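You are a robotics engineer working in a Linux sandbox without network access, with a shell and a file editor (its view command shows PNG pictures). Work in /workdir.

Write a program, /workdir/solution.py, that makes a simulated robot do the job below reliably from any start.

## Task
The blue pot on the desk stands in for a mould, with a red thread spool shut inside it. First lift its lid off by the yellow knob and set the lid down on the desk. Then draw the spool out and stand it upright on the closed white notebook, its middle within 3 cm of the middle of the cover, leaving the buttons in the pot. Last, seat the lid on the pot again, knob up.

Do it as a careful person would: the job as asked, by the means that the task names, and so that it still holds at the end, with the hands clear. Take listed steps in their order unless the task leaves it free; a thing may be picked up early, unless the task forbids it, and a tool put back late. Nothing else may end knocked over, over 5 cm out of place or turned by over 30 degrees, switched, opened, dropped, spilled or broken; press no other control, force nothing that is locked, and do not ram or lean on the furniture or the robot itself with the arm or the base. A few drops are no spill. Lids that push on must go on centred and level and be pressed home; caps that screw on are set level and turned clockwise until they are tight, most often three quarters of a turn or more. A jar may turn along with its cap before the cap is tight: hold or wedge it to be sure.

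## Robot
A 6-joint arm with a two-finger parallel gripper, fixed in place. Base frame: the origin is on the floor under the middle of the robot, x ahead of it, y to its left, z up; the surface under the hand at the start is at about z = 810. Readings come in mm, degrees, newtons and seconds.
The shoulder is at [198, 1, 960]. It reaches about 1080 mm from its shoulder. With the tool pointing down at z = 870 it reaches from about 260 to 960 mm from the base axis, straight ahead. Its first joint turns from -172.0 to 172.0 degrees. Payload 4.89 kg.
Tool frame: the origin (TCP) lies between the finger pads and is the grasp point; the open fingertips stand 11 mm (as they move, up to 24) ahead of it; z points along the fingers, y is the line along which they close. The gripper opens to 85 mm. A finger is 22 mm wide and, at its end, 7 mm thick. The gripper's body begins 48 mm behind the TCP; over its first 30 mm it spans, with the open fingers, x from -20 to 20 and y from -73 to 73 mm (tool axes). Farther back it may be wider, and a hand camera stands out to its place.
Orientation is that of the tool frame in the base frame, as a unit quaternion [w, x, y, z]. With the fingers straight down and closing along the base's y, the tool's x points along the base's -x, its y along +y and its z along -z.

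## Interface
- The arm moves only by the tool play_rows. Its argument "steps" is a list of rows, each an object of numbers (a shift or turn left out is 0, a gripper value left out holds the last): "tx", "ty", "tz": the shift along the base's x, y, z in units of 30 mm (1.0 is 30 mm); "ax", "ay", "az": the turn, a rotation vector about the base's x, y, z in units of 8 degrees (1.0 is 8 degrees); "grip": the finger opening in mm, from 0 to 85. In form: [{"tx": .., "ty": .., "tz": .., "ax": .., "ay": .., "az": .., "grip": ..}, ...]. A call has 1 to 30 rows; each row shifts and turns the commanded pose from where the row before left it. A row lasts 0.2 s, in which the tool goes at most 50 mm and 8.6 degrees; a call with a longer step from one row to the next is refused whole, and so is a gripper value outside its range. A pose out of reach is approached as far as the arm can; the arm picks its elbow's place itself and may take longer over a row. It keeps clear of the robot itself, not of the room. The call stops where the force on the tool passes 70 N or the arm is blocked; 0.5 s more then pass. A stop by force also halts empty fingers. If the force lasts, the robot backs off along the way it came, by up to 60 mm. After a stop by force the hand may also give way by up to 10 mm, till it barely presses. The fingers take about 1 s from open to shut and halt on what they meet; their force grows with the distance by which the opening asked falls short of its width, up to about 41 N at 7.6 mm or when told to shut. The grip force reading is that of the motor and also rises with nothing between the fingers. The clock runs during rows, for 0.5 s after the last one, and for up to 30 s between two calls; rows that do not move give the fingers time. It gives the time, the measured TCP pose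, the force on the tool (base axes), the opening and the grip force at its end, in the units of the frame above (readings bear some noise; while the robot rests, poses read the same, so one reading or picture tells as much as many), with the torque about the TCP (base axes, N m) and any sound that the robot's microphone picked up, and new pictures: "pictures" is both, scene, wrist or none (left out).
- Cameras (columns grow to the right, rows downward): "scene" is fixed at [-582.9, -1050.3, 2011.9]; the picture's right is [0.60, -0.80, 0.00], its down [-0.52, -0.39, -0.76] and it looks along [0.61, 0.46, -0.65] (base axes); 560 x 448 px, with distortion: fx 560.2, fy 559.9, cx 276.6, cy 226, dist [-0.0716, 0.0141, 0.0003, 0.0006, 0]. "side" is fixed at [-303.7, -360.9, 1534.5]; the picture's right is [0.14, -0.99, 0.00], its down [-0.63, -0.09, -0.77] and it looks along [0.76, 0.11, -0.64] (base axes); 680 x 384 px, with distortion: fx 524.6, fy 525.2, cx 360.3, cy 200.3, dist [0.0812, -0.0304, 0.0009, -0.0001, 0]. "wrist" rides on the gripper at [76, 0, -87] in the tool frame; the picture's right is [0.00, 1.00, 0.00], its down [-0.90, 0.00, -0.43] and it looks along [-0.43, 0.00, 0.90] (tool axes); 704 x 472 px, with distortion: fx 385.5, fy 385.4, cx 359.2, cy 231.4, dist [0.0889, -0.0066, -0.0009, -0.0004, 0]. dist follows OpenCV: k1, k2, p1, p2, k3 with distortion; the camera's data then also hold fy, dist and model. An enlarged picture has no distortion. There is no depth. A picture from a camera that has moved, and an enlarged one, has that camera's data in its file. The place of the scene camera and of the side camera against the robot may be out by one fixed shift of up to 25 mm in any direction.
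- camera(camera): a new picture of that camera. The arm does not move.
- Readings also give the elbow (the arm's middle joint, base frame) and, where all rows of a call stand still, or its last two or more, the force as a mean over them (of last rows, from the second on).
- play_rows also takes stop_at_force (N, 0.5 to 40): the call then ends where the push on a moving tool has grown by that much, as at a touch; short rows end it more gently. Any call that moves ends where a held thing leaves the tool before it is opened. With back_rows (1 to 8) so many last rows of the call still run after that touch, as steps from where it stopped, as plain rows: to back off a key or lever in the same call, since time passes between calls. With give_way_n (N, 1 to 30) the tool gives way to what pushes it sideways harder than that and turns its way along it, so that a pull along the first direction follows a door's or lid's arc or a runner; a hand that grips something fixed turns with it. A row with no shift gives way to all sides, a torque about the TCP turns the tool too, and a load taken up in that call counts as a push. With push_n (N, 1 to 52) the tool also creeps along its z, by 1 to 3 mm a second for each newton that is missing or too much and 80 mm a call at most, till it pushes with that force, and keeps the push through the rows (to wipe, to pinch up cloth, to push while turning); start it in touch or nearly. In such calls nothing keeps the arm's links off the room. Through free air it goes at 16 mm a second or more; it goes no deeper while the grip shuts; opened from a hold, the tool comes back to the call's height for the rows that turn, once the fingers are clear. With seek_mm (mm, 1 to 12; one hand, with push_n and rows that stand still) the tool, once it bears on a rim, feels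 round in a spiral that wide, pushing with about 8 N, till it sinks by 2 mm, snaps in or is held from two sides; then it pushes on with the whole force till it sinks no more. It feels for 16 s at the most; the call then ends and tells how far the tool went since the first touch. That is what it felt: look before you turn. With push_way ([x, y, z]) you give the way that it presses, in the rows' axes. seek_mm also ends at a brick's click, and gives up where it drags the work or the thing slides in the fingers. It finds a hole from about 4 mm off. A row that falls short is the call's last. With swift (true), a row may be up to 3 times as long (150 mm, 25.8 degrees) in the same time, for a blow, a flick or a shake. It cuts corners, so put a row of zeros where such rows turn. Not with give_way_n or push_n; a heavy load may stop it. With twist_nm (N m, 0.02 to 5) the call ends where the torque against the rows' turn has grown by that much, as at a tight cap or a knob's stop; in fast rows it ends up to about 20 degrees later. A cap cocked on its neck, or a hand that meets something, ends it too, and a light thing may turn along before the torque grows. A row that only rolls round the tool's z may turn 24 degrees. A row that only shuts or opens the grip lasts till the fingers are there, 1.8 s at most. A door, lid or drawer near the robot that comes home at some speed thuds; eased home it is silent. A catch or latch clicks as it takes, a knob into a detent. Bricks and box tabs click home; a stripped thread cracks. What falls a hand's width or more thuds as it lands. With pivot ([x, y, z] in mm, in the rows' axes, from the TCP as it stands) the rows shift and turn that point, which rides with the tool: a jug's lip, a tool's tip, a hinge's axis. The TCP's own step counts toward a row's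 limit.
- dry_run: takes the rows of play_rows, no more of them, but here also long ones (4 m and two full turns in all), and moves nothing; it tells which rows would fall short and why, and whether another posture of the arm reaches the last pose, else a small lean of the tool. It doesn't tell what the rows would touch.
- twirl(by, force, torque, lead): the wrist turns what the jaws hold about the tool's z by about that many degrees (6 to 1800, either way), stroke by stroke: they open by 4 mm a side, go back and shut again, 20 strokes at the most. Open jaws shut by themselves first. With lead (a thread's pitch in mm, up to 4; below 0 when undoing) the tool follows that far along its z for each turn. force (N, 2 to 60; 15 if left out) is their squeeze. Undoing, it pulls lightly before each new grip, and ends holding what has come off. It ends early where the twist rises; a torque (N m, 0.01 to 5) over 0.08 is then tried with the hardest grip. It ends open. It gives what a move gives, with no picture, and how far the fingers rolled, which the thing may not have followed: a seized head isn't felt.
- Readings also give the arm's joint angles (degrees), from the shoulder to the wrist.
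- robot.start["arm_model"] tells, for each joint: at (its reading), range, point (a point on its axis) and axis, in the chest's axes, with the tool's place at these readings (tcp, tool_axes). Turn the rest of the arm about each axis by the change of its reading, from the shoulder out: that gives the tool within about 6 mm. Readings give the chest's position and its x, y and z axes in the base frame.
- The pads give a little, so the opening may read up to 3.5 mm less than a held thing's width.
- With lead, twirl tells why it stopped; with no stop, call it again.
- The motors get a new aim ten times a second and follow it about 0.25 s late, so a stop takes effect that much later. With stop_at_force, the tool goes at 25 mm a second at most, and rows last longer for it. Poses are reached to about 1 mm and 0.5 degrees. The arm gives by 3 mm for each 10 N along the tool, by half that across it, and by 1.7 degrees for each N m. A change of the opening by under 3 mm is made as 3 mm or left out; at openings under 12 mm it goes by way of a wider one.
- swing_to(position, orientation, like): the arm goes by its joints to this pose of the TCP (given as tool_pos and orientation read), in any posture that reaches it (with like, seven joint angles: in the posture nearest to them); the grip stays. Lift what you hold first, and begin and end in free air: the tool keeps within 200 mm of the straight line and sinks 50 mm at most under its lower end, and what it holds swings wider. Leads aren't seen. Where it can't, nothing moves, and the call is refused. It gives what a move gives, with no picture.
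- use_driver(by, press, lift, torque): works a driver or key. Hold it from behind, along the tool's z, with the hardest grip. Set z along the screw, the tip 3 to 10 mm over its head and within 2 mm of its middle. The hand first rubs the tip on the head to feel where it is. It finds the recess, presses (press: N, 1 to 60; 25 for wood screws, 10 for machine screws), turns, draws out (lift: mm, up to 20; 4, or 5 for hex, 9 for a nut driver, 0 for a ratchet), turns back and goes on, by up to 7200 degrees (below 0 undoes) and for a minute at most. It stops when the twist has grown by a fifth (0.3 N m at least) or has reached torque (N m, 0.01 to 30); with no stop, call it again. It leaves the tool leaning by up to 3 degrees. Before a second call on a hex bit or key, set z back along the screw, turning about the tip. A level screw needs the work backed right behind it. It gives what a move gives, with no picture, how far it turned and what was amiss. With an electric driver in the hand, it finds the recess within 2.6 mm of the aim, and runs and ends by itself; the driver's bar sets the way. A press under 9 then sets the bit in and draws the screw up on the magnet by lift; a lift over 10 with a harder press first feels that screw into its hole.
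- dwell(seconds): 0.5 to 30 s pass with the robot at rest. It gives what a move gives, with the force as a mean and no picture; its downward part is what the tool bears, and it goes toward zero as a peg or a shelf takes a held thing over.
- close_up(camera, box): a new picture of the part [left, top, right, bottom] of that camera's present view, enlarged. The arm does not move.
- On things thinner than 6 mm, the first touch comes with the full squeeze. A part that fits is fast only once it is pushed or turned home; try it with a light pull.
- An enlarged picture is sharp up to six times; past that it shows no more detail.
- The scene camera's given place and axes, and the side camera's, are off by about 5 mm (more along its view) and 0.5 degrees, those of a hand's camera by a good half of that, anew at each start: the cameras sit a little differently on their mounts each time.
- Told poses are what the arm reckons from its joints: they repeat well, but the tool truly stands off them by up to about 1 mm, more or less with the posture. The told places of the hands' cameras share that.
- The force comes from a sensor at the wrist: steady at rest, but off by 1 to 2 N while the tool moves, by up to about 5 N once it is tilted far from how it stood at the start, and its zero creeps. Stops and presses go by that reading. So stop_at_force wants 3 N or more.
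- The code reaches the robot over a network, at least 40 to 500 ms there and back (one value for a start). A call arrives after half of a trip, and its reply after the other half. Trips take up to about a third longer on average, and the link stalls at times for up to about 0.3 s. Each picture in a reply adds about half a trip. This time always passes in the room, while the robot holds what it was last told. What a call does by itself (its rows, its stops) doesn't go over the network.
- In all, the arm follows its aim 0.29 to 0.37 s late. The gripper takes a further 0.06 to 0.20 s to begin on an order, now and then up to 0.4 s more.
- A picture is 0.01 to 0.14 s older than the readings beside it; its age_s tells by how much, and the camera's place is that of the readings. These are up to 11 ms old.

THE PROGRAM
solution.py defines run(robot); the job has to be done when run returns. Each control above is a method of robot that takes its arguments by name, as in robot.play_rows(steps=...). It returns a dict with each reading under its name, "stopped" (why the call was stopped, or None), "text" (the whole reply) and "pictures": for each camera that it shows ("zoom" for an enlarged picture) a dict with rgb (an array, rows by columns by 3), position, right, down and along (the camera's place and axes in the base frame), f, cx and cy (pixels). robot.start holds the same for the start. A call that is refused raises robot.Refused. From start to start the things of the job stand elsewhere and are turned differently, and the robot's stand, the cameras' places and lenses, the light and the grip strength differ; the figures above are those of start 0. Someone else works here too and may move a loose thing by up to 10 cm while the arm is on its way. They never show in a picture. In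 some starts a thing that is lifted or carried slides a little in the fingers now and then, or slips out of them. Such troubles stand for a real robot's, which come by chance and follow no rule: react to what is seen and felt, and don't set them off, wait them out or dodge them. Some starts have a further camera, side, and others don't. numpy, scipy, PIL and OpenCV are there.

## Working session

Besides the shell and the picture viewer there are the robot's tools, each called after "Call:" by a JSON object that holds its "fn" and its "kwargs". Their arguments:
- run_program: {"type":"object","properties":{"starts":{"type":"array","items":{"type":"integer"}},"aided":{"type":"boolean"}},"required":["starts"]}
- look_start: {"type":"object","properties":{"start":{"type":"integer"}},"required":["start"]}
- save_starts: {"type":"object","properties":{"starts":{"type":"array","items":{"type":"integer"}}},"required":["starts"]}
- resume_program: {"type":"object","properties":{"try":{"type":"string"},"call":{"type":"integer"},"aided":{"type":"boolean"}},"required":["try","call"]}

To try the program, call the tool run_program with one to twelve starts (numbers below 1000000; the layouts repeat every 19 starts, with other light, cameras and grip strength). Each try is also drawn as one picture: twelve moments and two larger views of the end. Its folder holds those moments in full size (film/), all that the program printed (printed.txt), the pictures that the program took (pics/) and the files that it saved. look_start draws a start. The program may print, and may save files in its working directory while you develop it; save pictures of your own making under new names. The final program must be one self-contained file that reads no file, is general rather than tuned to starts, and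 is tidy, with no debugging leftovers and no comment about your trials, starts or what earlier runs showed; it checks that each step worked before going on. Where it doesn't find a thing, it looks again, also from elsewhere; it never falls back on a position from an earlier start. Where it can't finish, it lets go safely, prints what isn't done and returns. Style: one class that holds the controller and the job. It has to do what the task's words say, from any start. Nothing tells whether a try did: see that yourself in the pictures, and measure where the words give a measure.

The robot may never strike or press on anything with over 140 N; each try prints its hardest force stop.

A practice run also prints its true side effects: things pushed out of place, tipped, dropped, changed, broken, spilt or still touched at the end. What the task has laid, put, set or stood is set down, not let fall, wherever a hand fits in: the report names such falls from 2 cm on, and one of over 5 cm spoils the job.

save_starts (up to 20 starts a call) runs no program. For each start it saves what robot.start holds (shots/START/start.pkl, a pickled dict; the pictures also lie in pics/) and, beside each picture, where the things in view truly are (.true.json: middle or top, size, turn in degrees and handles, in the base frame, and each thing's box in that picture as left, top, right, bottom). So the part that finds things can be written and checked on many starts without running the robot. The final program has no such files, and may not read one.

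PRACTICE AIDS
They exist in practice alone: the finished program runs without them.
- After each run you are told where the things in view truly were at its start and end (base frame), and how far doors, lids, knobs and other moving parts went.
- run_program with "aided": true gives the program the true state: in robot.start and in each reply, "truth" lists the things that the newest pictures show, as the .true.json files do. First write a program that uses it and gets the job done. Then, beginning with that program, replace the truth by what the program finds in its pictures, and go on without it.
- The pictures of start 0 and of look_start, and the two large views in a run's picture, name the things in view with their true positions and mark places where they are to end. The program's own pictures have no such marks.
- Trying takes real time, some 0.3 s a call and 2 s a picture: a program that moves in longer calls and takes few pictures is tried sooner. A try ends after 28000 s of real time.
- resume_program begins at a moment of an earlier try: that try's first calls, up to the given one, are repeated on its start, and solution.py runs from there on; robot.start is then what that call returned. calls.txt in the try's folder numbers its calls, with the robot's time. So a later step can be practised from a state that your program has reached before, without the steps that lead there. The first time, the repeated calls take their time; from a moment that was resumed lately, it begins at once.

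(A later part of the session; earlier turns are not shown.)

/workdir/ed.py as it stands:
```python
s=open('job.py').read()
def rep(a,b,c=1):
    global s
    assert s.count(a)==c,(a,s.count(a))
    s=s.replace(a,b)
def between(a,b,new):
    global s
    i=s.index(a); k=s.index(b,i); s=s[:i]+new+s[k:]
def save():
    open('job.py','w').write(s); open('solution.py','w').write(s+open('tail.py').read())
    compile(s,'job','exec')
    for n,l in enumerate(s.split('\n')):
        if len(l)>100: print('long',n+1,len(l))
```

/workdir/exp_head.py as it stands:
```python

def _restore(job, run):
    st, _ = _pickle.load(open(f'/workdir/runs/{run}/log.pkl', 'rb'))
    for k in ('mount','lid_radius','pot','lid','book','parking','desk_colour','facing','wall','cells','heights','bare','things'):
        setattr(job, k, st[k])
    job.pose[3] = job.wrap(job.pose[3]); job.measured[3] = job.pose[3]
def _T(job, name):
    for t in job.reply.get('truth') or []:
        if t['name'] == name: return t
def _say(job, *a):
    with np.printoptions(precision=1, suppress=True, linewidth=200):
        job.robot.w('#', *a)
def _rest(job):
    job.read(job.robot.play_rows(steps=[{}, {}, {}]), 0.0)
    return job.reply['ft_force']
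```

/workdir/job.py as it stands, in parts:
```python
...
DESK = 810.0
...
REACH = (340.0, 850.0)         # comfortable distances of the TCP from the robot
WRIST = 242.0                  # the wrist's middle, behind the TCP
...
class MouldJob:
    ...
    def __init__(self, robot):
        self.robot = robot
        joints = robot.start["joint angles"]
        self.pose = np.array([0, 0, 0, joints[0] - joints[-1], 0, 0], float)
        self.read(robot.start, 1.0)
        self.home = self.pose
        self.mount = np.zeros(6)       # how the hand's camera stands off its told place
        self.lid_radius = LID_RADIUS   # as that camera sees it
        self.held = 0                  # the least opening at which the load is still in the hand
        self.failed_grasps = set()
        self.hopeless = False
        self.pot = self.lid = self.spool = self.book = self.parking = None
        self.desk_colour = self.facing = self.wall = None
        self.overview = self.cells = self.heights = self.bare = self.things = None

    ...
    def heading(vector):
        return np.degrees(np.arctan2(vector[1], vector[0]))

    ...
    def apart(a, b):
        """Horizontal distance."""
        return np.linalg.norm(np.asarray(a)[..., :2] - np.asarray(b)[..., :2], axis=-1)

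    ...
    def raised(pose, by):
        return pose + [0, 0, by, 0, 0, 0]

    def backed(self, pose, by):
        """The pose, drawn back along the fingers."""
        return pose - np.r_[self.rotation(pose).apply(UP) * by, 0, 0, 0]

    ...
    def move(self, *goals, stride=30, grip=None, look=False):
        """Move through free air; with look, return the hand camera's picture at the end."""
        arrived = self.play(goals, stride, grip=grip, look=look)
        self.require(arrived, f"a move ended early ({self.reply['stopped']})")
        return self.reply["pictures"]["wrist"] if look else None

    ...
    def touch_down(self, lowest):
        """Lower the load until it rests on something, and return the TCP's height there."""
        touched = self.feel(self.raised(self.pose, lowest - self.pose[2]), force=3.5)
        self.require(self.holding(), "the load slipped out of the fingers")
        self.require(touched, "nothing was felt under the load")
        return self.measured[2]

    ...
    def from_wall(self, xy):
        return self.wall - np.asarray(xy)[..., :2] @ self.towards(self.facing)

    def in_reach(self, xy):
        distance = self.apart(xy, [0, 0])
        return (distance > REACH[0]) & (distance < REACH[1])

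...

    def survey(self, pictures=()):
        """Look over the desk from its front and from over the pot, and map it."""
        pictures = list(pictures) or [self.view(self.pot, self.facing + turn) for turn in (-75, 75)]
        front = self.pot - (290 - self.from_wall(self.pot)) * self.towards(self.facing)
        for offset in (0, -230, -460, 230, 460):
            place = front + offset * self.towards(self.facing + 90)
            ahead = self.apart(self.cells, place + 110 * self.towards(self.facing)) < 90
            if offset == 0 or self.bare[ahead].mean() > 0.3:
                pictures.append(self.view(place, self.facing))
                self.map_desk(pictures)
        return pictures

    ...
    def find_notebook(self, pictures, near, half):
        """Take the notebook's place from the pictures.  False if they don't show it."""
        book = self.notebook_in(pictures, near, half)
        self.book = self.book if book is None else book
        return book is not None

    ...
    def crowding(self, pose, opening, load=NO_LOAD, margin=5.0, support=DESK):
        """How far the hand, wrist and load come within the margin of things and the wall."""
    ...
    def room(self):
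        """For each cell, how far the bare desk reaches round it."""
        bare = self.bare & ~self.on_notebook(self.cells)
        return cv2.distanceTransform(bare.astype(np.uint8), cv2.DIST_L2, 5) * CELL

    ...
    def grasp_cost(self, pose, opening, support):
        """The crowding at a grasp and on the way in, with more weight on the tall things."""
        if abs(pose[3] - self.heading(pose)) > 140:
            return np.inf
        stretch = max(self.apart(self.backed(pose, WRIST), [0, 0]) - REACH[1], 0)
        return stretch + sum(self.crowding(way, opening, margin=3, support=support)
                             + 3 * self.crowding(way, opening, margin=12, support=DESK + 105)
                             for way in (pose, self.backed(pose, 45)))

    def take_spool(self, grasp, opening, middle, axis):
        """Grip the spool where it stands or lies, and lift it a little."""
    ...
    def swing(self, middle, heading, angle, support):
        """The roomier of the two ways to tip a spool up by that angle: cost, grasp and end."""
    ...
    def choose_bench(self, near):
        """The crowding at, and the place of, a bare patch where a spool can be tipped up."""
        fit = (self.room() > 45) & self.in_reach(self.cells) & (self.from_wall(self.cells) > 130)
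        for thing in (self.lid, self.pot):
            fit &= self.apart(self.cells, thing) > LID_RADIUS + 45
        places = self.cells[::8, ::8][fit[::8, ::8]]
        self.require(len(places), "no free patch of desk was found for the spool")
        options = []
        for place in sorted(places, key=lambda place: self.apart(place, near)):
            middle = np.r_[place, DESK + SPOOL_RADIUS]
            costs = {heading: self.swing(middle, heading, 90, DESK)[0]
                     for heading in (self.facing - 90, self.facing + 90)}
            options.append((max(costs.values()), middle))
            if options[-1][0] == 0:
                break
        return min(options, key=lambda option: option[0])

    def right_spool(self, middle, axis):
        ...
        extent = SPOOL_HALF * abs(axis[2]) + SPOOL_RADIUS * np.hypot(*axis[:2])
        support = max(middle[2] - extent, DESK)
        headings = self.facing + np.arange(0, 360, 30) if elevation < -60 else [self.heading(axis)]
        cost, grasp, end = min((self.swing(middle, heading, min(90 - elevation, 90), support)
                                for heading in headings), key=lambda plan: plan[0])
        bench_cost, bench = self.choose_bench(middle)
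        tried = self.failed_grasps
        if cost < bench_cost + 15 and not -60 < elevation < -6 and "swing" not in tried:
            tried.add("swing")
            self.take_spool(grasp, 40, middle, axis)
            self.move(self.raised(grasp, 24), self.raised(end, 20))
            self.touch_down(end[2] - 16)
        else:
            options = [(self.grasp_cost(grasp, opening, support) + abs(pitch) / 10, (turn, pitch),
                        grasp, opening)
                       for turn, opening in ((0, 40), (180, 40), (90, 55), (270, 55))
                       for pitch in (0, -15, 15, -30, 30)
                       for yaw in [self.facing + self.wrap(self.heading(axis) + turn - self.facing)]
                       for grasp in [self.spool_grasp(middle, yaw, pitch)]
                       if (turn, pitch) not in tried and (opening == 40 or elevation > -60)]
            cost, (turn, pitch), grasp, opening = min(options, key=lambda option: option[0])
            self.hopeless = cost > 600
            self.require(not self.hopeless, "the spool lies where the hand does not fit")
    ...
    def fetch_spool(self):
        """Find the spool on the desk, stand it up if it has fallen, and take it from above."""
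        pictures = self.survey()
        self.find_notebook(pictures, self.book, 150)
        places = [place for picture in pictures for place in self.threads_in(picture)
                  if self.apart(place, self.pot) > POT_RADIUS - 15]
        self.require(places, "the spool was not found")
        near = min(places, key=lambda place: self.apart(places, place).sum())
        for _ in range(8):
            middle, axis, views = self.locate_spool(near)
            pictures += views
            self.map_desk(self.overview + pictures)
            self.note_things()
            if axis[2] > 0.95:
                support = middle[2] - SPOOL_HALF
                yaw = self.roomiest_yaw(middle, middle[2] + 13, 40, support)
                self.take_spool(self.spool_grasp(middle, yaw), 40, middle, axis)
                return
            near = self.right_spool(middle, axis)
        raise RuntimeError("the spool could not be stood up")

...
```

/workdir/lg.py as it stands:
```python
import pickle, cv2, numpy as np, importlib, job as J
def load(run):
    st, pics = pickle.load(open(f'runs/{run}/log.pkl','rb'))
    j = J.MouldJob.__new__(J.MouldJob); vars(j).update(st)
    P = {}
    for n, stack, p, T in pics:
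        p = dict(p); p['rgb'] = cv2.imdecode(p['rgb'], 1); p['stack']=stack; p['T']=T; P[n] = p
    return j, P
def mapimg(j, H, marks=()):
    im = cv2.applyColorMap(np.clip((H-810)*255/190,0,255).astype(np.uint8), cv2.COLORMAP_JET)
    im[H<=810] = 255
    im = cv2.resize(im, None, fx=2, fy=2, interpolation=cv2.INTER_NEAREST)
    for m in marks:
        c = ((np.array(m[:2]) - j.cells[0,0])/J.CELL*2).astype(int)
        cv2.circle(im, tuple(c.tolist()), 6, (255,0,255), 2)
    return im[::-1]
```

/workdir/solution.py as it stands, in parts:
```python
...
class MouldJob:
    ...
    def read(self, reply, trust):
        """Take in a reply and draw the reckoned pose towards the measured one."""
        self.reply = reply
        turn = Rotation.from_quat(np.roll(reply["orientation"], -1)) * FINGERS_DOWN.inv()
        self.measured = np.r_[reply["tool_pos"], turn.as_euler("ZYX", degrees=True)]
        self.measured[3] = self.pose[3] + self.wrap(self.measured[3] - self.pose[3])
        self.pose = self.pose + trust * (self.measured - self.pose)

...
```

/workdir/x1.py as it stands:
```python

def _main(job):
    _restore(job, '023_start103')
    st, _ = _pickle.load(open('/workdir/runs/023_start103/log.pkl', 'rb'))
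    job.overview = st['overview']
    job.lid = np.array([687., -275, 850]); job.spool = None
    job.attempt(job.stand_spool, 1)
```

```bash
cd /workdir; cat > t10.py <<'EOF'
from lg import *
import sys
j,P=load(sys.argv[1])
near=np.array([467,-279.])
fit = (j.room() > 45) & j.in_reach(j.cells) & (j.from_wall(j.cells) > 130)
for thing in (j.lid, j.pot):
    fit &= j.apart(j.cells, thing) > J.LID_RADIUS + 45
places = j.cells[::8, ::8][fit[::8, ::8]]
print(j.facing, j.wall)
for place in places:
    middle=np.r_[place,824]
    out=[]
    for h in (j.facing-90,j.facing+90):
        c,g,e=j.swing(middle,h,90,810)
        out.append((round(c),[round(j.apart(j.backed(p,242),[0,0])) for p in (g,e)],[round(j.crowding(p,40,margin=3)) for p in (g,e)]))
    print(place.round(), round(float(j.from_wall(place))), out)
cv2.imwrite('v.png',mapimg(j,j.things,places))
EOF
python3 t10.py 024_start103
```

```text
-45.0850979439633 800.9081801695305
[ 243. -437.] 320 [(4162, [578, 483], [335, 59]), (4072, [483, 578], [61, 315])]
[ 243. -405.] 343 [(3560, [547, 464], [270, 47]), (3507, [464, 547], [51, 256])]
[ 275. -405.] 320 [(3258, [554, 490], [250, 94]), (3208, [490, 554], [104, 230])]
[ 243. -373.] 365 [(3376, [516, 445], [221, 75]), (3373, [445, 516], [83, 212])]
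[ 275. -373.] 343 [(3215, [523, 473], [207, 123]), (3202, [473, 523], [138, 191])]
[ 307. -373.] 320 [(2800, [533, 500], [222, 108]), (2720, [500, 533], [119, 202])]
[ 243. -341.] 388 [(3283, [484, 429], [194, 118]), (3275, [429, 484], [127, 187])]
[ 275. -341.] 365 [(3191, [493, 457], [174, 165]), (3164, [457, 493], [172, 164])]
[ 307. -341.] 343 [(3023, [503, 486], [169, 149]), (2976, [486, 503], [156, 154])]
[ 339. -341.] 320 [(2682, [515, 515], [189, 127]), (2603, [515, 515], [142, 169])]
[ 275. -309.] 388 [(3252, [462, 443], [139, 199]), (3248, [443, 462], [207, 132])]
[ 307. -309.] 366 [(3051, [473, 473], [117, 155]), (3011, [473, 473], [164, 105])]
[ 755. -181.] 140 [(398, [697, 887], [57, 0]), (326, [887, 697], [0, 45])]
[ 691. -149.] 208 [(403, [626, 822], [41, 0]), (372, [822, 626], [0, 34])]
[ 723. -149.] 185 [(313, [655, 854], [43, 0]), (283, [854, 655], [0, 35])]
[ 755. -149.] 163 [(300, [684, 886], [43, 0]), (240, [886, 684], [0, 36])]
[ 787. -149.] 140 [(336, [713, 918], [44, 0]), (276, [918, 713], [0, 36])]
[ 691. -117.] 230 [(417, [612, 822], [47, 0]), (386, [822, 612], [0, 39])]
[ 723. -117.] 208 [(283, [642, 854], [45, 0]), (223, [854, 642], [0, 38])]
[ 755. -117.] 185 [(319, [671, 886], [45, 0]), (259, [886, 671], [0, 38])]
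[ 787. -117.] 163 [(366, [701, 918], [46, 0]), (301, [918, 701], [0, 45])]
[ 819. -117.] 140 [(386, [731, 950], [45, 2]), (328, [950, 731], [2, 38])]
[659. -85.] 276 [(621, [570, 791], [55, 0]), (606, [791, 570], [0, 52])]
[691. -85.] 253 [(400, [600, 823], [48, 0]), (332, [823, 600], [0, 40])]
[723. -85.] 230 [(303, [630, 855], [47, 0]), (243, [855, 630], [0, 40])]
[755. -85.] 208 [(338, [660, 887], [48, 0]), (278, [887, 660], [0, 40])]
[787. -85.] 185 [(368, [691, 919], [47, 0]), (309, [919, 691], [0, 40])]
[819. -85.] 163 [(340, [721, 951], [31, 0]), (293, [951, 721], [0, 27])]
[627. -53.] 321 [(1479, [529, 762], [151, 0]), (1454, [762, 529], [0, 148])]
[659. -53.] 298 [(696, [559, 794], [56, 0]), (661, [794, 559], [0, 52])]
[691. -53.] 276 [(306, [589, 825], [33, 0]), (263, [825, 589], [0, 29])]
[723. -53.] 253 [(274, [620, 857], [37, 0]), (220, [857, 620], [0, 32])]
[755. -53.] 230 [(320, [651, 889], [37, 0]), (267, [889, 651], [0, 33])]
[787. -53.] 208 [(305, [681, 921], [29, 0]), (261, [921, 681], [0, 25])]
[819. -53.] 185 [(266, [712, 953], [12, 8]), (235, [953, 712], [15, 10])]
[595. -21.] 366 [(2816, [488, 734], [296, 0]), (2754, [734, 488], [0, 291])]
[627. -21.] 344 [(2153, [519, 766], [221, 0]), (2113, [766, 519], [0, 219])]
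[659. -21.] 321 [(1384, [549, 797], [143, 0]), (1341, [797, 549], [0, 137])]
[691. -21.] 298 [(592, [580, 829], [52, 0]), (562, [829, 580], [0, 46])]
[723. -21.] 276 [(294, [611, 861], [32, 0]), (252, [861, 611], [0, 28])]
[755. -21.] 253 [(313, [642, 892], [33, 0]), (275, [892, 642], [0, 31])]
[787. -21.] 231 [(258, [673, 924], [13, 2]), (218, [924, 673], [8, 9])]
[819. -21.] 208 [(162, [705, 956], [0, 17]), (157, [956, 705], [28, 0])]
[595.  11.] 389 [(2775, [479, 739], [273, 0]), (2695, [739, 479], [0, 266])]
[627.  11.] 366 [(2296, [510, 771], [244, 0]), (2228, [771, 510], [7, 239])]
[659.  11.] 344 [(1918, [541, 802], [205, 0]), (1853, [802, 541], [0, 199])]
[691.  11.] 321 [(1104, [573, 834], [104, 0]), (1043, [834, 573], [0, 97])]
[723.  11.] 298 [(500, [604, 865], [59, 0]), (463, [865, 604], [0, 57])]
[627.  43.] 389 [(2240, [504, 777], [241, 0]), (2159, [777, 504], [7, 234])]
[659.  43.] 366 [(1843, [535, 809], [189, 0]), (1753, [809, 535], [0, 181])]
[659. 107.] 412 [(1139, [529, 825], [103, 0]), (1059, [825, 529], [0, 96])]
[787. 171.] 367 [(1759, [657, 966], [18, 143]), (1842, [966, 657], [150, 17])]
[755. 203.] 412 [(1100, [628, 946], [33, 52]), (1143, [946, 628], [56, 32])]
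[787. 203.] 389 [(1601, [660, 976], [7, 135]), (1681, [976, 660], [143, 6])]
[787. 235.] 412 [(1058, [665, 988], [0, 70]), (1084, [988, 665], [73, 0])]
```

View /workdir/v.png

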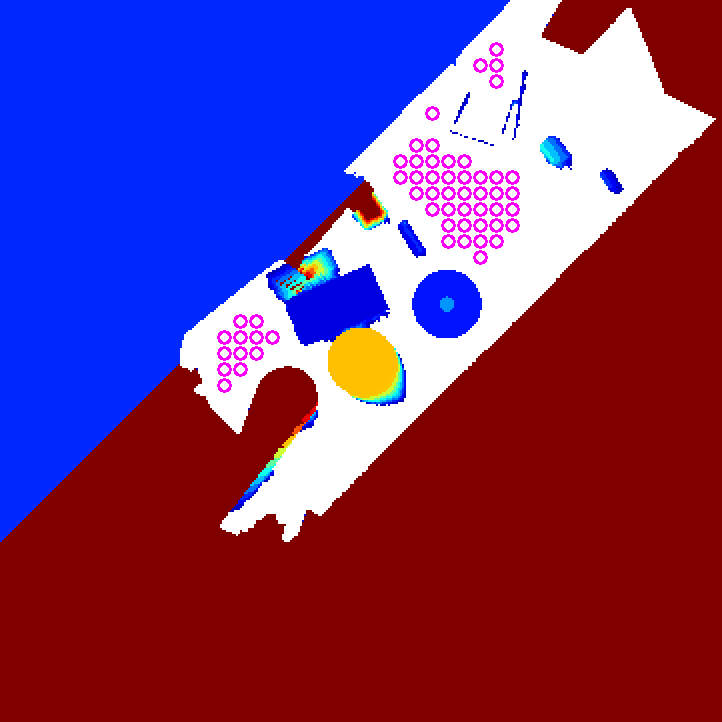

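```bash
cd /workdir; cp job.py job_022.py; cat > e3.py <<'EOF'
from ed import *
rep('''    def survey(self, pictures=()):
        """Look over the desk from its front and from over the pot, and map it."""''','''    def survey(self, pictures=(), off_wall=290):
        """Look over the desk from over the pot and from along its front, and map it."""''')
rep('''front = self.pot - (290 - self.from_wall(self.pot))''','''front = self.pot - (off_wall - self.from_wall(self.pot))''')
rep('''        if abs(pose[3] - self.heading(pose)) > 140:
            return np.inf
        stretch = max(self.apart(self.backed(pose, WRIST), [0, 0]) - REACH[1], 0)
        return stretch + sum(self.crowding(way, opening, margin=3, support=support)
                             + 3 * self.crowding(way, opening, margin=12, support=DESK + 105)
                             for way in (pose, self.backed(pose, 45)))
''','''        if (abs(pose[3] - self.heading(pose)) > 140
                or self.apart(self.backed(pose, WRIST), [0, 0]) > REACH[1] + 20):
            return np.inf
        return sum(self.crowding(way, opening, margin=3, support=support)
                   + 3 * self.crowding(way, opening, margin=12, support=DESK + 105)
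                   for way in (pose, self.backed(pose, 45)))
''')
rep('''        self.failed_grasps = set()
''','''        self.failed_grasps = set()
        self.failed_swings = []        # places at which the spool could not be tipped up
''')
rep('''        places = self.cells[::8, ::8][fit[::8, ::8]]
''','''        for place in self.failed_swings:
            fit &= self.apart(self.cells, place) > 40
        places = self.cells[::8, ::8][fit[::8, ::8]]
''')
rep('''            tried.add("swing")
            self.take_spool(grasp, 40, middle, axis)
            self.move(self.raised(grasp, 24), self.raised(end, 20))
            self.touch_down(end[2] - 16)
''','''            tried.add("swing")
            self.failed_swings.append(middle)
            self.take_spool(grasp, 40, middle, axis)
            self.move(self.raised(grasp, 24), self.raised(end, 20))
            self.touch_down(end[2] - 16)
            self.failed_swings.pop()
''')
rep('''        pictures = self.survey()
        self.find_notebook(pictures, self.book, 150)
''','''        pictures = self.survey(self.survey(), off_wall=400)
        self.find_notebook(pictures, self.book, 150)
''')
save()
EOF
python3 e3.py; cat job.py tail.py exp_head.py x1.py > solution.py
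```

```text
(no output)
```

Call:
{"fn": "resume_program", "kwargs": {"try": "022_start103", "call": 120, "aided": true}}

```text
start 103: the program ran to its end; ended at 512 s after 58 calls; force stops 0; side effects: thread red was dropped, not set down; picture: runs/025_start103/film.png
truly, at the start (base frame, mm): pot lid middle [515.0, -390.0, 960.0], turned -135.0 degrees; wall desk top top [689.0, -124.0, 810.0], turned -135.0 degrees; notebook middle [467.0, -279.0, 819.0], turned -67.0 degrees; pot middle [515.0, -390.0, 875.0], turned -135.0 degrees; water bottle middle [576.0, -372.0, 1491.0], turned -75.0 degrees; crumpled tissue middle [354.0, -432.0, 957.0], turned -125.0 degrees; notebook cover middle [468.0, -282.0, 828.0], turned to -0.0 degrees (shut 0.0, open 170.0); remote power key middle [409.0, -211.0, 829.0], slid to -0.0 (shut 0.0, open 2.0); remote plus key middle [396.0, -230.0, 829.0], slid to -0.0 (shut 0.0, open 2.0); remote minus key middle [385.0, -212.0, 829.0], slid to -0.0 (shut 0.0, open 2.0); crumpled tissue middle [385.0, -499.0, 945.0], turned -161.0 degrees; remote control middle [402.0, -215.0, 819.0], turned -60.0 degrees; swab box lid middle [525.0, -80.0, 837.0], turned -147.0 degrees; crumpled tissue middle [378.0, -457.0, 904.0], turned -131.0 degrees; lip balm middle [617.0, -144.0, 817.0], turned -147.0 degrees; swab box middle [525.0, -80.0, 822.0], turned -147.0 degrees
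truly, at the end (base frame, mm): pot lid middle [687.0, -275.0, 835.0], turned -136.0 degrees; wall desk top top [689.0, -124.0, 810.0], turned -135.0 degrees; thread spool middle [467.0, -278.0, 850.0], turned -87.0 degrees; notebook middle [467.0, -279.0, 819.0], turned -67.0 degrees; pot middle [515.0, -390.0, 875.0], turned -135.0 degrees; crumpled tissue middle [354.0, -432.0, 957.0], turned -125.0 degrees; crumpled tissue middle [378.0, -457.0, 904.0], turned -131.0 degrees; crumpled tissue middle [385.0, -499.0, 945.0], turned -161.0 degrees; remote plus key middle [396.0, -230.0, 829.0], slid to -0.0 (shut 0.0, open 2.0); notebook cover middle [468.0, -282.0, 828.0], turned to -0.0 degrees (shut 0.0, open 170.0); remote minus key middle [385.0, -212.0, 829.0], slid to -0.0 (shut 0.0, open 2.0); remote power key middle [409.0, -211.0, 829.0], slid to -0.0 (shut 0.0, open 2.0); remote control middle [402.0, -215.0, 819.0], turned -60.0 degrees; desk bin middle [367.0, -463.0, 882.0], turned -127.0 degrees; spare button middle [496.0, -375.0, 816.0], turned -76.0 degrees; crumpled tissue middle [367.0, -461.0, 847.0], turned -135.0 degrees
truly, parts that move: notebook cover turns from 0 (shut) to 170 (open) degrees: -0 at the start, -0 to -0 on the way, -0 at the end; remote power key slides from 0 (shut) to 2 (open) mm: -0 at the start, -0 to -0 on the way, -0 at the end; remote plus key slides from 0 (shut) to 2 (open) mm: -0 at the start, -0 to -0 on the way, -0 at the end; remote minus key slides from 0 (shut) to 2 (open) mm: -0 at the start, -0 to -0 on the way, -0 at the end; left desk drawer slides from 0 (shut) to 290 (open) mm: 0 at the start, 0 to 0 on the way, 0 at the end
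```

```bash
cd /workdir; cut -c1-220 runs/025_start103/log.txt; python3 t10.py 025_start103 | sed -n 10,45p
```

```text
1 t329 stand_spool>view>travel [466.4, -277.9, 1045.5] [-45, 0] Fz 0.1 g 85.2  thread spool[821, -22, 824]y-45.0t90 notebook[467, -279, 819]y-67.0t0 pot[515, -390, 875]y-135.0t0
   .. notebook_in [ 467.  -279.3   24. ]
2 t332 find_open_pot>view>travel [515.4, -388.8, 1044.6] [-45, 0] Fz -0.3 g 85.2 
   .. circle_in [ 515.  -388.6]
3 t334 stand_spool>draw_spool>travel [515.3, -388.6, 980.5] [-45, 0] Fz 0.6 g 34.0 
   .. circle_in [ 515.4 -389.1]
   .. spool_top_in None
4 t338 survey>view>travel [515.0, -389.6, 1045.0] [-120, 0] Fz -0.2 g 85.2 
5 t343 survey>view>travel [515.1, -389.3, 1045.2] [30, 0] Fz -0.4 g 85.2 
6 t346 survey>view>travel [423.9, -298.3, 1045.1] [-45, 0] Fz 0.2 g 85.2 
7 t350 survey>view>travel [587.1, -135.7, 1044.4] [-45, 0] Fz -0.4 g 85.2 
8 t353 survey>view>travel [750.4, 26.3, 1045.0] [-45, 0] Fz 0.6 g 85.2 
9 t358 survey>view>travel [347.0, -220.6, 1044.4] [-45, 0] Fz 0.2 g 85.2 
10 t362 survey>view>travel [183.8, -382.8, 1044.9] [-45, 0] Fz 0.4 g 85.2 
11 t367 survey>view>travel [510.3, -57.3, 1045.3] [-45, 0] Fz -0.1 g 85.2 
12 t371 survey>view>travel [672.7, 104.6, 1044.6] [-45, 0] Fz -0.3 g 85.2 
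   .. notebook_in [ 467.  -277.3   24. ]
13 t374 locate_spool>view>travel [767.7, 32.7, 1044.7] [-45, 0] Fz 0.0 g 85.2 
14 t377 locate_spool>view>travel [840.9, 48.3, 1044.7] [-110, 0] Fz 0.3 g 85.2 
15 t382 locate_spool>view>travel [754.8, -43.6, 1044.9] [20, 0] Fz -0.2 g 85.2 
   .. locate_spool [820.2 -20.9 824. ] [0.7 0.7 0. ]
   .. choose_bench 49.7 [659.4 -21.1 824. ]
16 t388 right_spool>take_spool>travel [820.7, -21.3, 1044.6] [45, 0] Fz 0.3 g 40.0 
17 t395 right_spool>take_spool>feel [820.9, -21.4, 897.7] [45, 0] Fz 0.5 g 40.0 
18 t396 right_spool>take_spool>feel [820.5, -21.4, 883.4] [45, 0] Fz 0.8 g 40.0 
19 t0 right_spool>take_spool>look None  Fz 0 g None 
20 t400 right_spool>take_spool>feel [820.4, -21.4, 837.9] [45, 0] Fz 0.6 g 40.0 
21 t401 take_spool>grip>jaws [820.3, -21.4, 837.9] [45, 0] Fz 0.9 g 16.4 
22 t402 fetch_spool>right_spool>take_spool [820.3, -21.4, 857.9] [45, 0] Fz -0.5 g 16.4  thread spool[821, -22, 844]y-46.0t90
23 t405 fetch_spool>right_spool>carry [658.9, -21.2, 857.3] [45, 0] Fz -0.1 g 16.4  thread spool[659, -22, 843]y-45.0t90
24 t408 right_spool>touch_down>feel [659.6, -20.8, 838.1] [45, 0] Fz 0.8 g 16.4 stopped in row 10: the force on the tool thread spool[660, -22, 824]y-45.0t90
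25 t409 right_spool>release>jaws [659.6, -20.8, 838.1] [45, 0] Fz 0.6 g 32.0 
26 t411 fetch_spool>right_spool>release [659.7, -20.9, 883.2] [45, 0] Fz -0.5 g 32.0 
27 t415 locate_spool>view>travel [610.4, 27.9, 1045.2] [-45, 0] Fz 0.6 g 85.2 
28 t418 locate_spool>view>travel [681.4, 48.4, 1044.8] [-110, 0] Fz -0.3 g 85.2 
29 t423 locate_spool>view>travel [594.1, -42.4, 1044.8] [20, 0] Fz -0.1 g 85.2 
   .. locate_spool [659.4 -20.1 824. ] [0.7 0.7 0. ]
   .. choose_bench 0.0 [691.4  10.9 824. ]
30 t434 right_spool>take_spool>travel [691.4, 12.7, 1015.1] [-134, -45] Fz 7.5 g 40.0 
31 t441 right_spool>take_spool>feel [691.5, 13.2, 867.4] [-134, -45] Fz 7.8 g 40.0 
32 t0 right_spool>take_spool>look None  Fz 0 g None 
33 t444 right_spool>take_spool>feel [670.0, -10.2, 835.7] [-134, -45] Fz 7.3 g 40.0 
34 t446 take_spool>grip>jaws [669.9, -10.1, 835.7] [-134, -45] Fz 7.4 g 27.2 
35 t447 fetch_spool>right_spool>take_spool [680.0, 0.3, 850.1] [-134, -45] Fz 6.4 g 27.2  thread spool[670, -11, 838]y-45.0t90
36 t450 stand_spool>fetch_spool>right_spool [650.2, -30.0, 864.9] [-135, 45] Fz -4.1 g 27.2  thread spool[659, -22, 850]y-73.0t0
37 t453 right_spool>touch_down>feel [650.2, -29.7, 846.5] [-135, 45] Fz -4.0 g 27.2 stopped in row 8: the force on the tool  thread spool[659, -22, 832]y-73.0t0
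38 t454 right_spool>release>jaws [650.2, -29.6, 846.5] [-135, 45] Fz -4.4 g 42.8 
39 t456 fetch_spool>right_spool>release [627.6, -53.1, 878.7] [-135, 45] Fz -4.5 g 42.8 
40 t462 locate_spool>view>travel [600.9, 18.8, 1045.6] [-45, 0] Fz 0.2 g 85.2 
41 t465 locate_spool>view>travel [675.3, 52.0, 1045.2] [-110, 0] Fz 0.3 g 85.2 
42 t470 locate_spool>view>travel [595.4, -34.8, 1044.6] [20, 0] Fz 0.0 g 85.2 
   .. locate_spool [658.8 -20.2 831.5] [0. 0. 1.]
43 t477 fetch_spool>take_spool>travel [658.3, -20.5, 1045.2] [-45, 0] Fz 0.2 g 40.0 
44 t484 fetch_spool>take_spool>feel [658.5, -20.5, 898.0] [-45, 0] Fz 0.2 g 40.0 
45 t485 fetch_spool>take_spool>feel [658.6, -20.6, 888.2] [-45, 0] Fz 0.6 g 40.0 
46 t0 fetch_spool>take_spool>look None  Fz 0 g None 
47 t488 fetch_spool>take_spool>feel [658.8, -20.5, 843.3] [-45, 0] Fz 0.5 g 40.0 
48 t490 take_spool>grip>jaws [658.7, -20.5, 843.3] [-45, 0] Fz 0.8 g 26.8 
49 t491 stand_spool>fetch_spool>take_spool [658.3, -20.7, 863.6] [-45, 0] Fz -0.5 g 26.8  thread spool[659, -21, 852]y-73.0t0
50 t0 stand_spool>put_on_notebook>look None  Fz 0 g None 
   .. notebook_in None
51 t495 stand_spool>put_on_notebook>carry [466.6, -276.5, 877.3] [-60, 0] Fz 0.5 g 27.2  thread spool[466, -278, 859]y-87.0t0
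52 t0 stand_spool>put_on_notebook>look None  Fz 0 g None 
   .. notebook_in [ 465.  -277.3   27. ]
53 t498 put_on_notebook>touch_down>feel [467.2, -277.3, 868.6] [-60, 0] Fz 0.7 g 27.2 stopped in row 5: the force on the tool  thread spool[467, -278, 850]y-87.0t0
54 t499 put_on_notebook>release>jaws [467.2, -277.3, 868.6] [-60, 0] Fz 0.3 g 43.6 
55 t501 stand_spool>put_on_notebook>release [466.8, -276.7, 912.7] [-60, 0] Fz -0.7 g 43.6 
56 t504 locate_spool>view>travel [414.7, -227.7, 1044.9] [-45, 0] Fz -0.2 g 84.8 
57 t507 locate_spool>view>travel [491.5, -211.0, 1044.8] [-110, 0] Fz 0.7 g 84.8 
58 t512 locate_spool>view>travel [401.2, -301.3, 1044.6] [20, 0] Fz -0.1 g 84.8 
   .. locate_spool [ 467.6 -277.4  849.5] [0. 0. 1.]
   .. notebook_in [ 467.  -277.3   24. ]
[ 211. -373.] 387 [(2808, [510, 420], [249, 0]), (2710, [420, 510], [0, 242])]
[ 243. -373.] 365 [(2032, [516, 446], [197, 0]), (1915, [446, 516], [0, 183])]
[ 275. -373.] 342 [(1591, [524, 473], [181, 4]), (1428, [473, 524], [9, 159])]
[ 307. -373.] 320 [(1214, [534, 501], [153, 0]), (1028, [501, 534], [4, 130])]
[ 339. -373.] 297 [(900, [545, 529], [120, 0]), (733, [529, 545], [0, 103])]
[ 243. -341.] 387 [(1718, [485, 429], [171, 9]), (1623, [429, 485], [14, 164])]
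[ 275. -341.] 365 [(1466, [493, 458], [142, 32]), (1398, [458, 493], [36, 130])]
[ 307. -341.] 342 [(1210, [504, 486], [142, 22]), (1072, [486, 504], [29, 123])]
[ 339. -341.] 320 [(871, [516, 515], [117, 0]), (698, [515, 516], [0, 100])]
[ 243. -309.] 410 [(1461, [454, 415], [155, 8]), (1391, [415, 454], [13, 148])]
[ 275. -309.] 388 [(1491, [463, 444], [109, 46]), (1469, [444, 463], [58, 102])]
[ 307. -309.] 365 [(1268, [474, 473], [102, 42]), (1242, [473, 474], [55, 91])]
[ 275. -277.] 410 [(1071, [432, 432], [88, 11]), (1037, [432, 432], [20, 81])]Traceback (most recent call last):
  File "/workdir/t10.py", line 15, in <module>
    out.append((round(c),[round(j.apart(j.backed(p,242),[0,0])) for p in (g,e)],[round(j.crowding(p,40,margin=3)) for p in (g,e)]))
                ~~~~~^^^
OverflowError: cannot convert float infinity to integer
```

Call:
{"fn": "resume_program", "kwargs": {"try": "022_start103", "call": 47, "aided": true}}

```text
start 103: the program ran to its end; ended at 265 s after 49 calls; force stops 0; side effects: none; picture: runs/026_start103/film.png
truly, at the start (base frame, mm): pot lid middle [515.0, -390.0, 960.0], turned -135.0 degrees; wall desk top top [689.0, -124.0, 810.0], turned -135.0 degrees; notebook middle [467.0, -279.0, 819.0], turned -67.0 degrees; pot middle [515.0, -390.0, 875.0], turned -135.0 degrees; water bottle middle [576.0, -372.0, 1491.0], turned -75.0 degrees; crumpled tissue middle [354.0, -432.0, 957.0], turned -125.0 degrees; notebook cover middle [468.0, -282.0, 828.0], turned to -0.0 degrees (shut 0.0, open 170.0); remote power key middle [409.0, -211.0, 829.0], slid to -0.0 (shut 0.0, open 2.0); remote plus key middle [396.0, -230.0, 829.0], slid to -0.0 (shut 0.0, open 2.0); remote minus key middle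 [385.0, -212.0, 829.0], slid to -0.0 (shut 0.0, open 2.0); crumpled tissue middle [385.0, -499.0, 945.0], turned -161.0 degrees; remote control middle [402.0, -215.0, 819.0], turned -60.0 degrees; swab box lid middle [525.0, -80.0, 837.0], turned -147.0 degrees; crumpled tissue middle [378.0, -457.0, 904.0], turned -131.0 degrees; lip balm middle [617.0, -144.0, 817.0], turned -147.0 degrees; swab box middle [525.0, -80.0, 822.0], turned -147.0 degrees
truly, at the end (base frame, mm): pot lid middle [687.0, -275.0, 835.0], turned -136.0 degrees; wall desk top top [689.0, -124.0, 810.0], turned -135.0 degrees; thread spool middle [735.0, -70.0, 831.0], turned -129.0 degrees; notebook middle [467.0, -279.0, 819.0], turned -67.0 degrees; pot middle [515.0, -390.0, 875.0], turned -135.0 degrees; swab box lid middle [525.0, -80.0, 837.0], turned -147.0 degrees; mid-length used cotton swab middle [738.0, 55.0, 812.0], turned -19.0 degrees; lip balm middle [617.0, -144.0, 817.0], turned -147.0 degrees; swab box middle [525.0, -80.0, 822.0], turned -147.0 degrees; short used cotton swab middle [716.0, 112.0, 812.0], turned -116.0 degrees; short used cotton swab middle [809.0, 97.0, 812.0], turned -107.0 degrees; long used cotton swab middle [831.0, 118.0, 812.0], turned -99.0 degrees; phone charger middle [905.0, 20.0, 825.0], turned -141.0 degrees; remote power key middle [409.0, -211.0, 829.0], slid to -0.0 (shut 0.0, open 2.0); notebook cover middle [468.0, -282.0, 828.0], turned to -0.0 degrees (shut 0.0, open 170.0); remote control middle [402.0, -215.0, 819.0], turned -60.0 degrees
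truly, parts that move: notebook cover turns from 0 (shut) to 170 (open) degrees: -0 at the start, -0 to -0 on the way, -0 at the end; remote power key slides from 0 (shut) to 2 (open) mm: -0 at the start, -0 to -0 on the way, -0 at the end; remote plus key slides from 0 (shut) to 2 (open) mm: -0 at the start, -0 to -0 on the way, -0 at the end; remote minus key slides from 0 (shut) to 2 (open) mm: -0 at the start, -0 to -0 on the way, -0 at the end; right desk drawer slides from 0 (shut) to 290 (open) mm: 0 at the start, 0 to 0 on the way, 0 at the end; left desk drawer slides from 0 (shut) to 290 (open) mm: 0 at the start, 0 to 0 on the way, 0 at the end
stand spool: the spool is no longer where it was
```

```bash
cd /workdir; cut -c1-220 runs/026_start103/log.txt
```

```text
1 t101 stand_spool>view>travel [467.0, -277.5, 1045.0] [-45, 0] Fz -0.4 g 85.2  thread spool[494, -243, 843]y-35.0t90 notebook[467, -279, 819]y-67.0t0 pot[515, -390, 875]y-135.0t0
   .. notebook_in [ 467.  -277.3   24. ]
2 t104 find_open_pot>view>travel [515.3, -388.6, 1044.3] [-45, 0] Fz -0.7 g 85.2 
   .. circle_in [ 515.2 -388.5]
3 t106 stand_spool>draw_spool>travel [515.3, -388.6, 980.1] [-45, 0] Fz 0.3 g 34.0 
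   .. circle_in [ 515.3 -389.1]
   .. spool_top_in None
4 t110 survey>view>travel [515.2, -389.7, 1044.4] [-120, 0] Fz 0.0 g 84.8 
5 t115 survey>view>travel [515.2, -389.5, 1044.6] [30, 0] Fz -0.4 g 84.8 
6 t118 survey>view>travel [424.0, -298.4, 1044.6] [-45, 0] Fz 0.3 g 84.8 
7 t122 survey>view>travel [587.5, -135.9, 1045.0] [-45, 0] Fz 0.1 g 84.8 
8 t125 survey>view>travel [750.6, 26.0, 1044.5] [-45, 0] Fz -0.2 g 84.8 
9 t130 survey>view>travel [347.1, -220.3, 1044.5] [-45, 0] Fz 0.3 g 84.8 
10 t133 survey>view>travel [184.1, -382.1, 1045.0] [-45, 0] Fz -0.2 g 84.8 
11 t139 survey>view>travel [510.4, -57.4, 1045.0] [-45, 0] Fz 0.2 g 84.8 
12 t142 survey>view>travel [672.7, 104.5, 1044.0] [-45, 0] Fz 0.1 g 84.8 
   .. notebook_in [ 467.  -277.3   24. ]
13 t148 locate_spool>view>travel [451.8, -189.3, 1044.8] [-45, 0] Fz 0.4 g 84.8 
14 t151 locate_spool>view>travel [522.1, -180.3, 1045.0] [-110, 0] Fz -0.2 g 84.8 
15 t156 locate_spool>view>travel [425.5, -274.1, 1044.9] [20, 0] Fz -0.3 g 84.8 
   .. locate_spool [ 494.7 -241.3  842. ] [0.6 0.8 0. ]
   .. choose_bench 0.8 [659.3 -21.1 824. ]
16 t162 right_spool>take_spool>travel [494.8, -241.6, 1044.7] [56, 0] Fz -0.1 g 40.0 
17 t169 right_spool>take_spool>feel [495.0, -241.4, 899.5] [56, 0] Fz 0.7 g 40.0 
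18 t0 right_spool>take_spool>look None  Fz 0 g None 
19 t172 right_spool>take_spool>feel [494.8, -241.8, 854.6] [56, 0] Fz 0.5 g 40.0 
20 t174 take_spool>grip>jaws [494.8, -241.8, 854.7] [56, 0] Fz 0.6 g 16.4 
21 t175 fetch_spool>right_spool>take_spool [494.5, -241.4, 874.8] [56, 0] Fz -0.7 g 16.4  thread spool[494, -243, 863]y-34.0t90
22 t179 fetch_spool>right_spool>carry [659.8, -21.7, 856.3] [45, 0] Fz 0.1 g 16.4  thread spool[660, -23, 845]y-46.0t90
23 t181 right_spool>touch_down>feel [659.5, -21.8, 835.8] [45, 0] Fz 0.7 g 16.4 stopped in row 9: the force on the tool  thread spool[660, -23, 824]y-45.0t90
24 t183 right_spool>release>jaws [659.5, -21.7, 835.8] [45, 0] Fz 0.5 g 32.0 
25 t184 fetch_spool>right_spool>release [659.5, -21.5, 880.6] [45, 0] Fz -0.3 g 32.0 
26 t189 locate_spool>view>travel [610.4, 27.2, 1044.8] [-45, 0] Fz 0.3 g 85.2 
27 t192 locate_spool>view>travel [680.6, 47.5, 1045.1] [-110, 0] Fz -0.5 g 85.2 
28 t197 locate_spool>view>travel [593.5, -44.2, 1044.9] [20, 0] Fz -0.1 g 85.2 
   .. locate_spool [659.4 -21.1 824. ] [0.7 0.7 0. ]
   .. choose_bench 0.0 [659.3  10.9 824. ]
29 t207 right_spool>take_spool>travel [690.5, 10.7, 1015.0] [-135, -45] Fz 6.8 g 40.4 
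30 t214 right_spool>take_spool>feel [691.5, 10.5, 867.6] [-135, -45] Fz 7.6 g 40.4 
31 t0 right_spool>take_spool>look None  Fz 0 g None 
32 t218 right_spool>take_spool>feel [669.6, -12.9, 835.6] [-135, -45] Fz 7.2 g 40.4 
33 t219 take_spool>grip>jaws [669.6, -12.8, 835.7] [-135, -45] Fz 7.4 g 27.2 
34 t220 fetch_spool>right_spool>take_spool [679.0, -2.3, 850.2] [-135, -45] Fz 6.3 g 27.2  thread spool[669, -13, 838]y-46.0t90
35 t224 stand_spool>fetch_spool>right_spool [650.9, -31.4, 864.5] [-135, 45] Fz -5.2 g 27.2  thread spool[660, -23, 851]y-125.0t0
36 t226 right_spool>touch_down>feel [650.7, -31.4, 845.1] [-135, 45] Fz -4.1 g 27.2 stopped in row 9: the force on the tool  thread spool[660, -23, 832]y-125.0t0
37 t228 right_spool>release>jaws [650.8, -31.4, 845.1] [-135, 45] Fz -4.2 g 43.6 
38 t229 fetch_spool>right_spool>release [627.7, -53.3, 876.8] [-135, 45] Fz -5.3 g 43.6 
39 t235 locate_spool>view>travel [600.7, 17.9, 1045.7] [-45, 0] Fz 0.3 g 85.2 
40 t238 locate_spool>view>travel [675.9, 50.2, 1045.2] [-110, 0] Fz -0.3 g 85.2 
41 t243 locate_spool>view>travel [596.1, -36.7, 1044.6] [20, 0] Fz -0.2 g 85.2 
   .. locate_spool [659.2 -21.8 831.5] [0. 0. 1.]
42 t250 fetch_spool>take_spool>travel [658.8, -21.9, 1045.1] [-45, 0] Fz 0.1 g 40.0 
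43 t257 fetch_spool>take_spool>feel [659.3, -22.6, 897.7] [-45, 0] Fz 0.7 g 40.0  thread spool[735, -70, 831]y-129.0t0
44 t259 fetch_spool>take_spool>feel [659.1, -22.5, 888.3] [-45, 0] Fz 0.2 g 40.0 
45 t0 fetch_spool>take_spool>look None  Fz 0 g None 
   !! stand_spool RuntimeError('the spool is no longer where it was')
46 t261 let_go>jaws [659.1, -22.5, 888.3] [-45, 0] Fz 0.1 g 56.0 
47 t262 let_go [659.4, -22.5, 918.0] [-45, 0] Fz -1.2 g 56.0 
48 t264 let_go [659.2, -22.4, 1044.2] [-45, 0] Fz -0.7 g 56.0 
49 t265 let_go [659.1, -22.4, 1044.1] [-45, 0] Fz -0.7 g 56.0 
```

```bash
cd /workdir; sed -i 's/job.attempt(job.stand_spool, 1)/job.attempt(job.stand_spool, 6); job.attempt(job.close_pot, 4)/' x1.py; cat job.py tail.py exp_head.py x1.py > solution.py
```

```text
(no output)
```

Call:
{"fn": "resume_program", "kwargs": {"try": "022_start103", "call": 47, "aided": true}}

```text
start 103: the program ran to its end; ended at 393 s after 97 calls; force stops 0; side effects: thread red was dropped, not set down; picture: runs/027_start103/film.png
truly, at the start (base frame, mm): pot lid middle [515.0, -390.0, 960.0], turned -135.0 degrees; wall desk top top [689.0, -124.0, 810.0], turned -135.0 degrees; notebook middle [467.0, -279.0, 819.0], turned -67.0 degrees; pot middle [515.0, -390.0, 875.0], turned -135.0 degrees; water bottle middle [576.0, -372.0, 1491.0], turned -75.0 degrees; crumpled tissue middle [354.0, -432.0, 957.0], turned -125.0 degrees; notebook cover middle [468.0, -282.0, 828.0], turned to -0.0 degrees (shut 0.0, open 170.0); remote power key middle [409.0, -211.0, 829.0], slid to -0.0 (shut 0.0, open 2.0); remote plus key middle [396.0, -230.0, 829.0], slid to -0.0 (shut 0.0, open 2.0); remote minus key middle [385.0, -212.0, 829.0],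 slid to -0.0 (shut 0.0, open 2.0); crumpled tissue middle [385.0, -499.0, 945.0], turned -161.0 degrees; remote control middle [402.0, -215.0, 819.0], turned -60.0 degrees; swab box lid middle [525.0, -80.0, 837.0], turned -147.0 degrees; crumpled tissue middle [378.0, -457.0, 904.0], turned -131.0 degrees; lip balm middle [617.0, -144.0, 817.0], turned -147.0 degrees; swab box middle [525.0, -80.0, 822.0], turned -147.0 degrees
truly, at the end (base frame, mm): pot lid middle [515.0, -389.0, 960.0], turned -136.0 degrees; wall desk top top [689.0, -124.0, 810.0], turned -135.0 degrees; thread spool middle [467.0, -278.0, 850.0], turned -142.0 degrees; notebook middle [467.0, -279.0, 819.0], turned -67.0 degrees; pot middle [515.0, -390.0, 875.0], turned -135.0 degrees; crumpled tissue middle [354.0, -432.0, 957.0], turned -125.0 degrees; crumpled tissue middle [385.0, -499.0, 945.0], turned -161.0 degrees; crumpled tissue middle [378.0, -457.0, 904.0], turned -131.0 degrees; spare button middle [531.0, -372.0, 816.0], turned -95.0 degrees; spare button middle [496.0, -375.0, 816.0], turned -76.0 degrees; spare button middle [533.0, -407.0, 816.0], turned -115.0 degrees; spare button middle [498.0, -407.0, 816.0], turned -135.0 degrees; desk bin middle [367.0, -463.0, 882.0], turned -127.0 degrees; notebook cover middle [468.0, -282.0, 828.0], turned to -0.0 degrees (shut 0.0, open 170.0); crumpled tissue middle [367.0, -461.0, 847.0], turned -135.0 degrees; remote plus key middle [396.0, -230.0, 829.0], slid to -0.0 (shut 0.0, open 2.0)
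truly, parts that move: notebook cover turns from 0 (shut) to 170 (open) degrees: -0 at the start, -0 to -0 on the way, -0 at the end; remote power key slides from 0 (shut) to 2 (open) mm: -0 at the start, -0 to -0 on the way, -0 at the end; remote plus key slides from 0 (shut) to 2 (open) mm: -0 at the start, -0 to -0 on the way, -0 at the end; remote minus key slides from 0 (shut) to 2 (open) mm: -0 at the start, -0 to -0 on the way, -0 at the end; left desk drawer slides from 0 (shut) to 290 (open) mm: 0 at the start, 0 to 0 on the way, 0 at the end
stand spool: the spool is no longer where it was
```

```bash
cd /workdir; grep -E "thread spool|!!" runs/027_start103/log.txt | cut -c1-220; python3 - <<'EOF'
import glob,re
for d in sorted(glob.glob('runs/0[12]*')):
    try: p=open(d+'/printed.txt').read()
    except: continue
    if 'left the tool' in p or 'did not come along' in p or 'slipped' in p:
        inj = 'drop at row' in open(d+'/solution.py').read()
        line=''
        try:
            L=open(d+'/log.txt').read().split('\n')
            for i,l in enumerate(L):
                if 'left the' in l and 'stopped in' in l: line=l[:200]; break
        except: pass
        print(d, 'INJ' if inj else '', p.split('\n')[0][:70], '|', line)
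EOF
```

```text
1 t101 stand_spool>view>travel [467.5, -278.0, 1045.1] [-45, 0] Fz -0.6 g 85.2  thread spool[494, -243, 843]y-35.0t90 notebook[467, -279, 819]y-67.0t0 pot[515, -390, 875]y-135.0t0
21 t176 fetch_spool>right_spool>take_spool [494.6, -241.1, 874.4] [56, 0] Fz 0.1 g 16.4  thread spool[494, -243, 862]y-35.0t90
22 t179 fetch_spool>right_spool>carry [659.2, -20.9, 856.7] [45, 0] Fz 0.2 g 16.4  thread spool[659, -22, 839]y-47.0t90
23 t181 right_spool>touch_down>feel [659.4, -21.5, 841.4] [45, 0] Fz 1.3 g 16.4 stopped in row 8: the force on the tool  thread spool[660, -23, 824]y-46.0t90
34 t221 fetch_spool>right_spool>take_spool [680.2, -1.9, 851.6] [-135, -45] Fz 6.2 g 27.2  thread spool[669, -14, 838]y-47.0t90
35 t224 stand_spool>fetch_spool>right_spool [651.2, -30.8, 866.0] [-135, 45] Fz -5.1 g 27.2  thread spool[661, -21, 850]y-125.0t1
36 t227 right_spool>touch_down>feel [651.1, -30.8, 847.4] [-135, 45] Fz -3.8 g 27.2 stopped in row 9: the force on the tool  thread spool[661, -21, 832]y-125.0t1
43 t258 fetch_spool>take_spool>feel [660.8, -19.4, 898.4] [-45, 0] Fz 0.7 g 40.0  thread spool[737, -67, 831]y-128.0t0
   !! stand_spool RuntimeError('the spool is no longer where it was')
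71 t343 stand_spool>fetch_spool>take_spool [736.3, -66.1, 863.2] [-45, 0] Fz -0.9 g 27.2  thread spool[736, -67, 851]y-128.0t0
73 t348 stand_spool>put_on_notebook>carry [467.3, -277.3, 877.6] [-60, 0] Fz 0.8 g 27.2  thread spool[467, -278, 864]y-141.0t0
75 t350 put_on_notebook>touch_down>feel [467.4, -277.1, 864.1] [-60, 0] Fz 0.7 g 27.2 stopped in row 7: the force on the tool  thread spool[467, -278, 850]y-142.0t0
runs/011_start6  stand spool: a move ended early (stopped in row 4: the held thing left |    !! stand_spool RuntimeError('a move ended early (stopped in row 4: the held thing left the tool; the commanded pose is now the measured one)')
runs/012_start20  stand spool: a move ended early (stopped in row 5: the held thing left |    !! stand_spool RuntimeError('a move ended early (stopped in row 5: the held thing left the tool; the commanded pose is now the measured one)')
runs/012_start24  stand spool: a move ended early (stopped in row 7: the held thing left |    !! stand_spool RuntimeError('a move ended early (stopped in row 7: the held thing left the tool; the commanded pose is now the measured one)')
runs/012_start26  stand spool: a move ended early (stopped in row 6: the held thing left |    !! stand_spool RuntimeError('a move ended early (stopped in row 6: the held thing left the tool; the commanded pose is now the measured one)')
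runs/013_start26  stand spool: a move ended early (stopped in row 3: the held thing left |    !! stand_spool RuntimeError('a move ended early (stopped in row 3: the held thing left the tool; the commanded pose is now the measured one)')
runs/018_start26  stand spool: a move ended early (stopped in row 11: the held thing lef |    !! stand_spool RuntimeError('a move ended early (stopped in row 11: the held thing left the tool; the commanded pose is now the measured one)')
runs/018_start33  stand spool: a move ended early (stopped in row 11: the held thing lef |    !! stand_spool RuntimeError('a move ended early (stopped in row 11: the held thing left the tool; the commanded pose is now the measured one)')
runs/019_start37 INJ stand spool: a move ended early (the held thing left the tool) | 
runs/019_start38 INJ stand spool: a move ended early (the held thing left the tool) | 
runs/019_start39 INJ stand spool: a move ended early (the held thing left the tool) | 
runs/019_start40 INJ stand spool: a move ended early (the held thing left the tool) | 
runs/019_start41 INJ stand spool: a move ended early (the held thing left the tool) | 
runs/019_start55 INJ stand spool: a move ended early (the held thing left the tool) | 
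runs/020_start41 INJ stand spool: a move ended early (the held thing left the tool) | 
runs/020_start42 INJ stand spool: a move ended early (the held thing left the tool) | 
runs/020_start43 INJ stand spool: a move ended early (the held thing left the tool) | 
runs/020_start44 INJ stand spool: a move ended early (the held thing left the tool) | 
runs/020_start57 INJ stand spool: a move ended early (the held thing left the tool) | 
runs/020_start74 INJ stand spool: a move ended early (the held thing left the tool) | 
runs/021_start45 INJ open pot: a move ended early (the held thing left the tool) | 
runs/021_start46 INJ open pot: a move ended early (the held thing left the tool) | 
runs/021_start47 INJ open pot: a move ended early (the held thing left the tool) | 
runs/021_start76 INJ close pot: a move ended early (the held thing left the tool) | 
runs/022_start103  stand spool: a move ended early (stopped in row 10: the held thing lef | 
runs/022_start104  stand spool: a move ended early (stopped in row 11: the held thing lef | 
runs/023_start103  stand spool: a move ended early (stopped in row 11: the held thing lef |    !! stand_spool RuntimeError('a move ended early (stopped in row 11: the held thing left the tool; the commanded pose is now the measured one)')
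```

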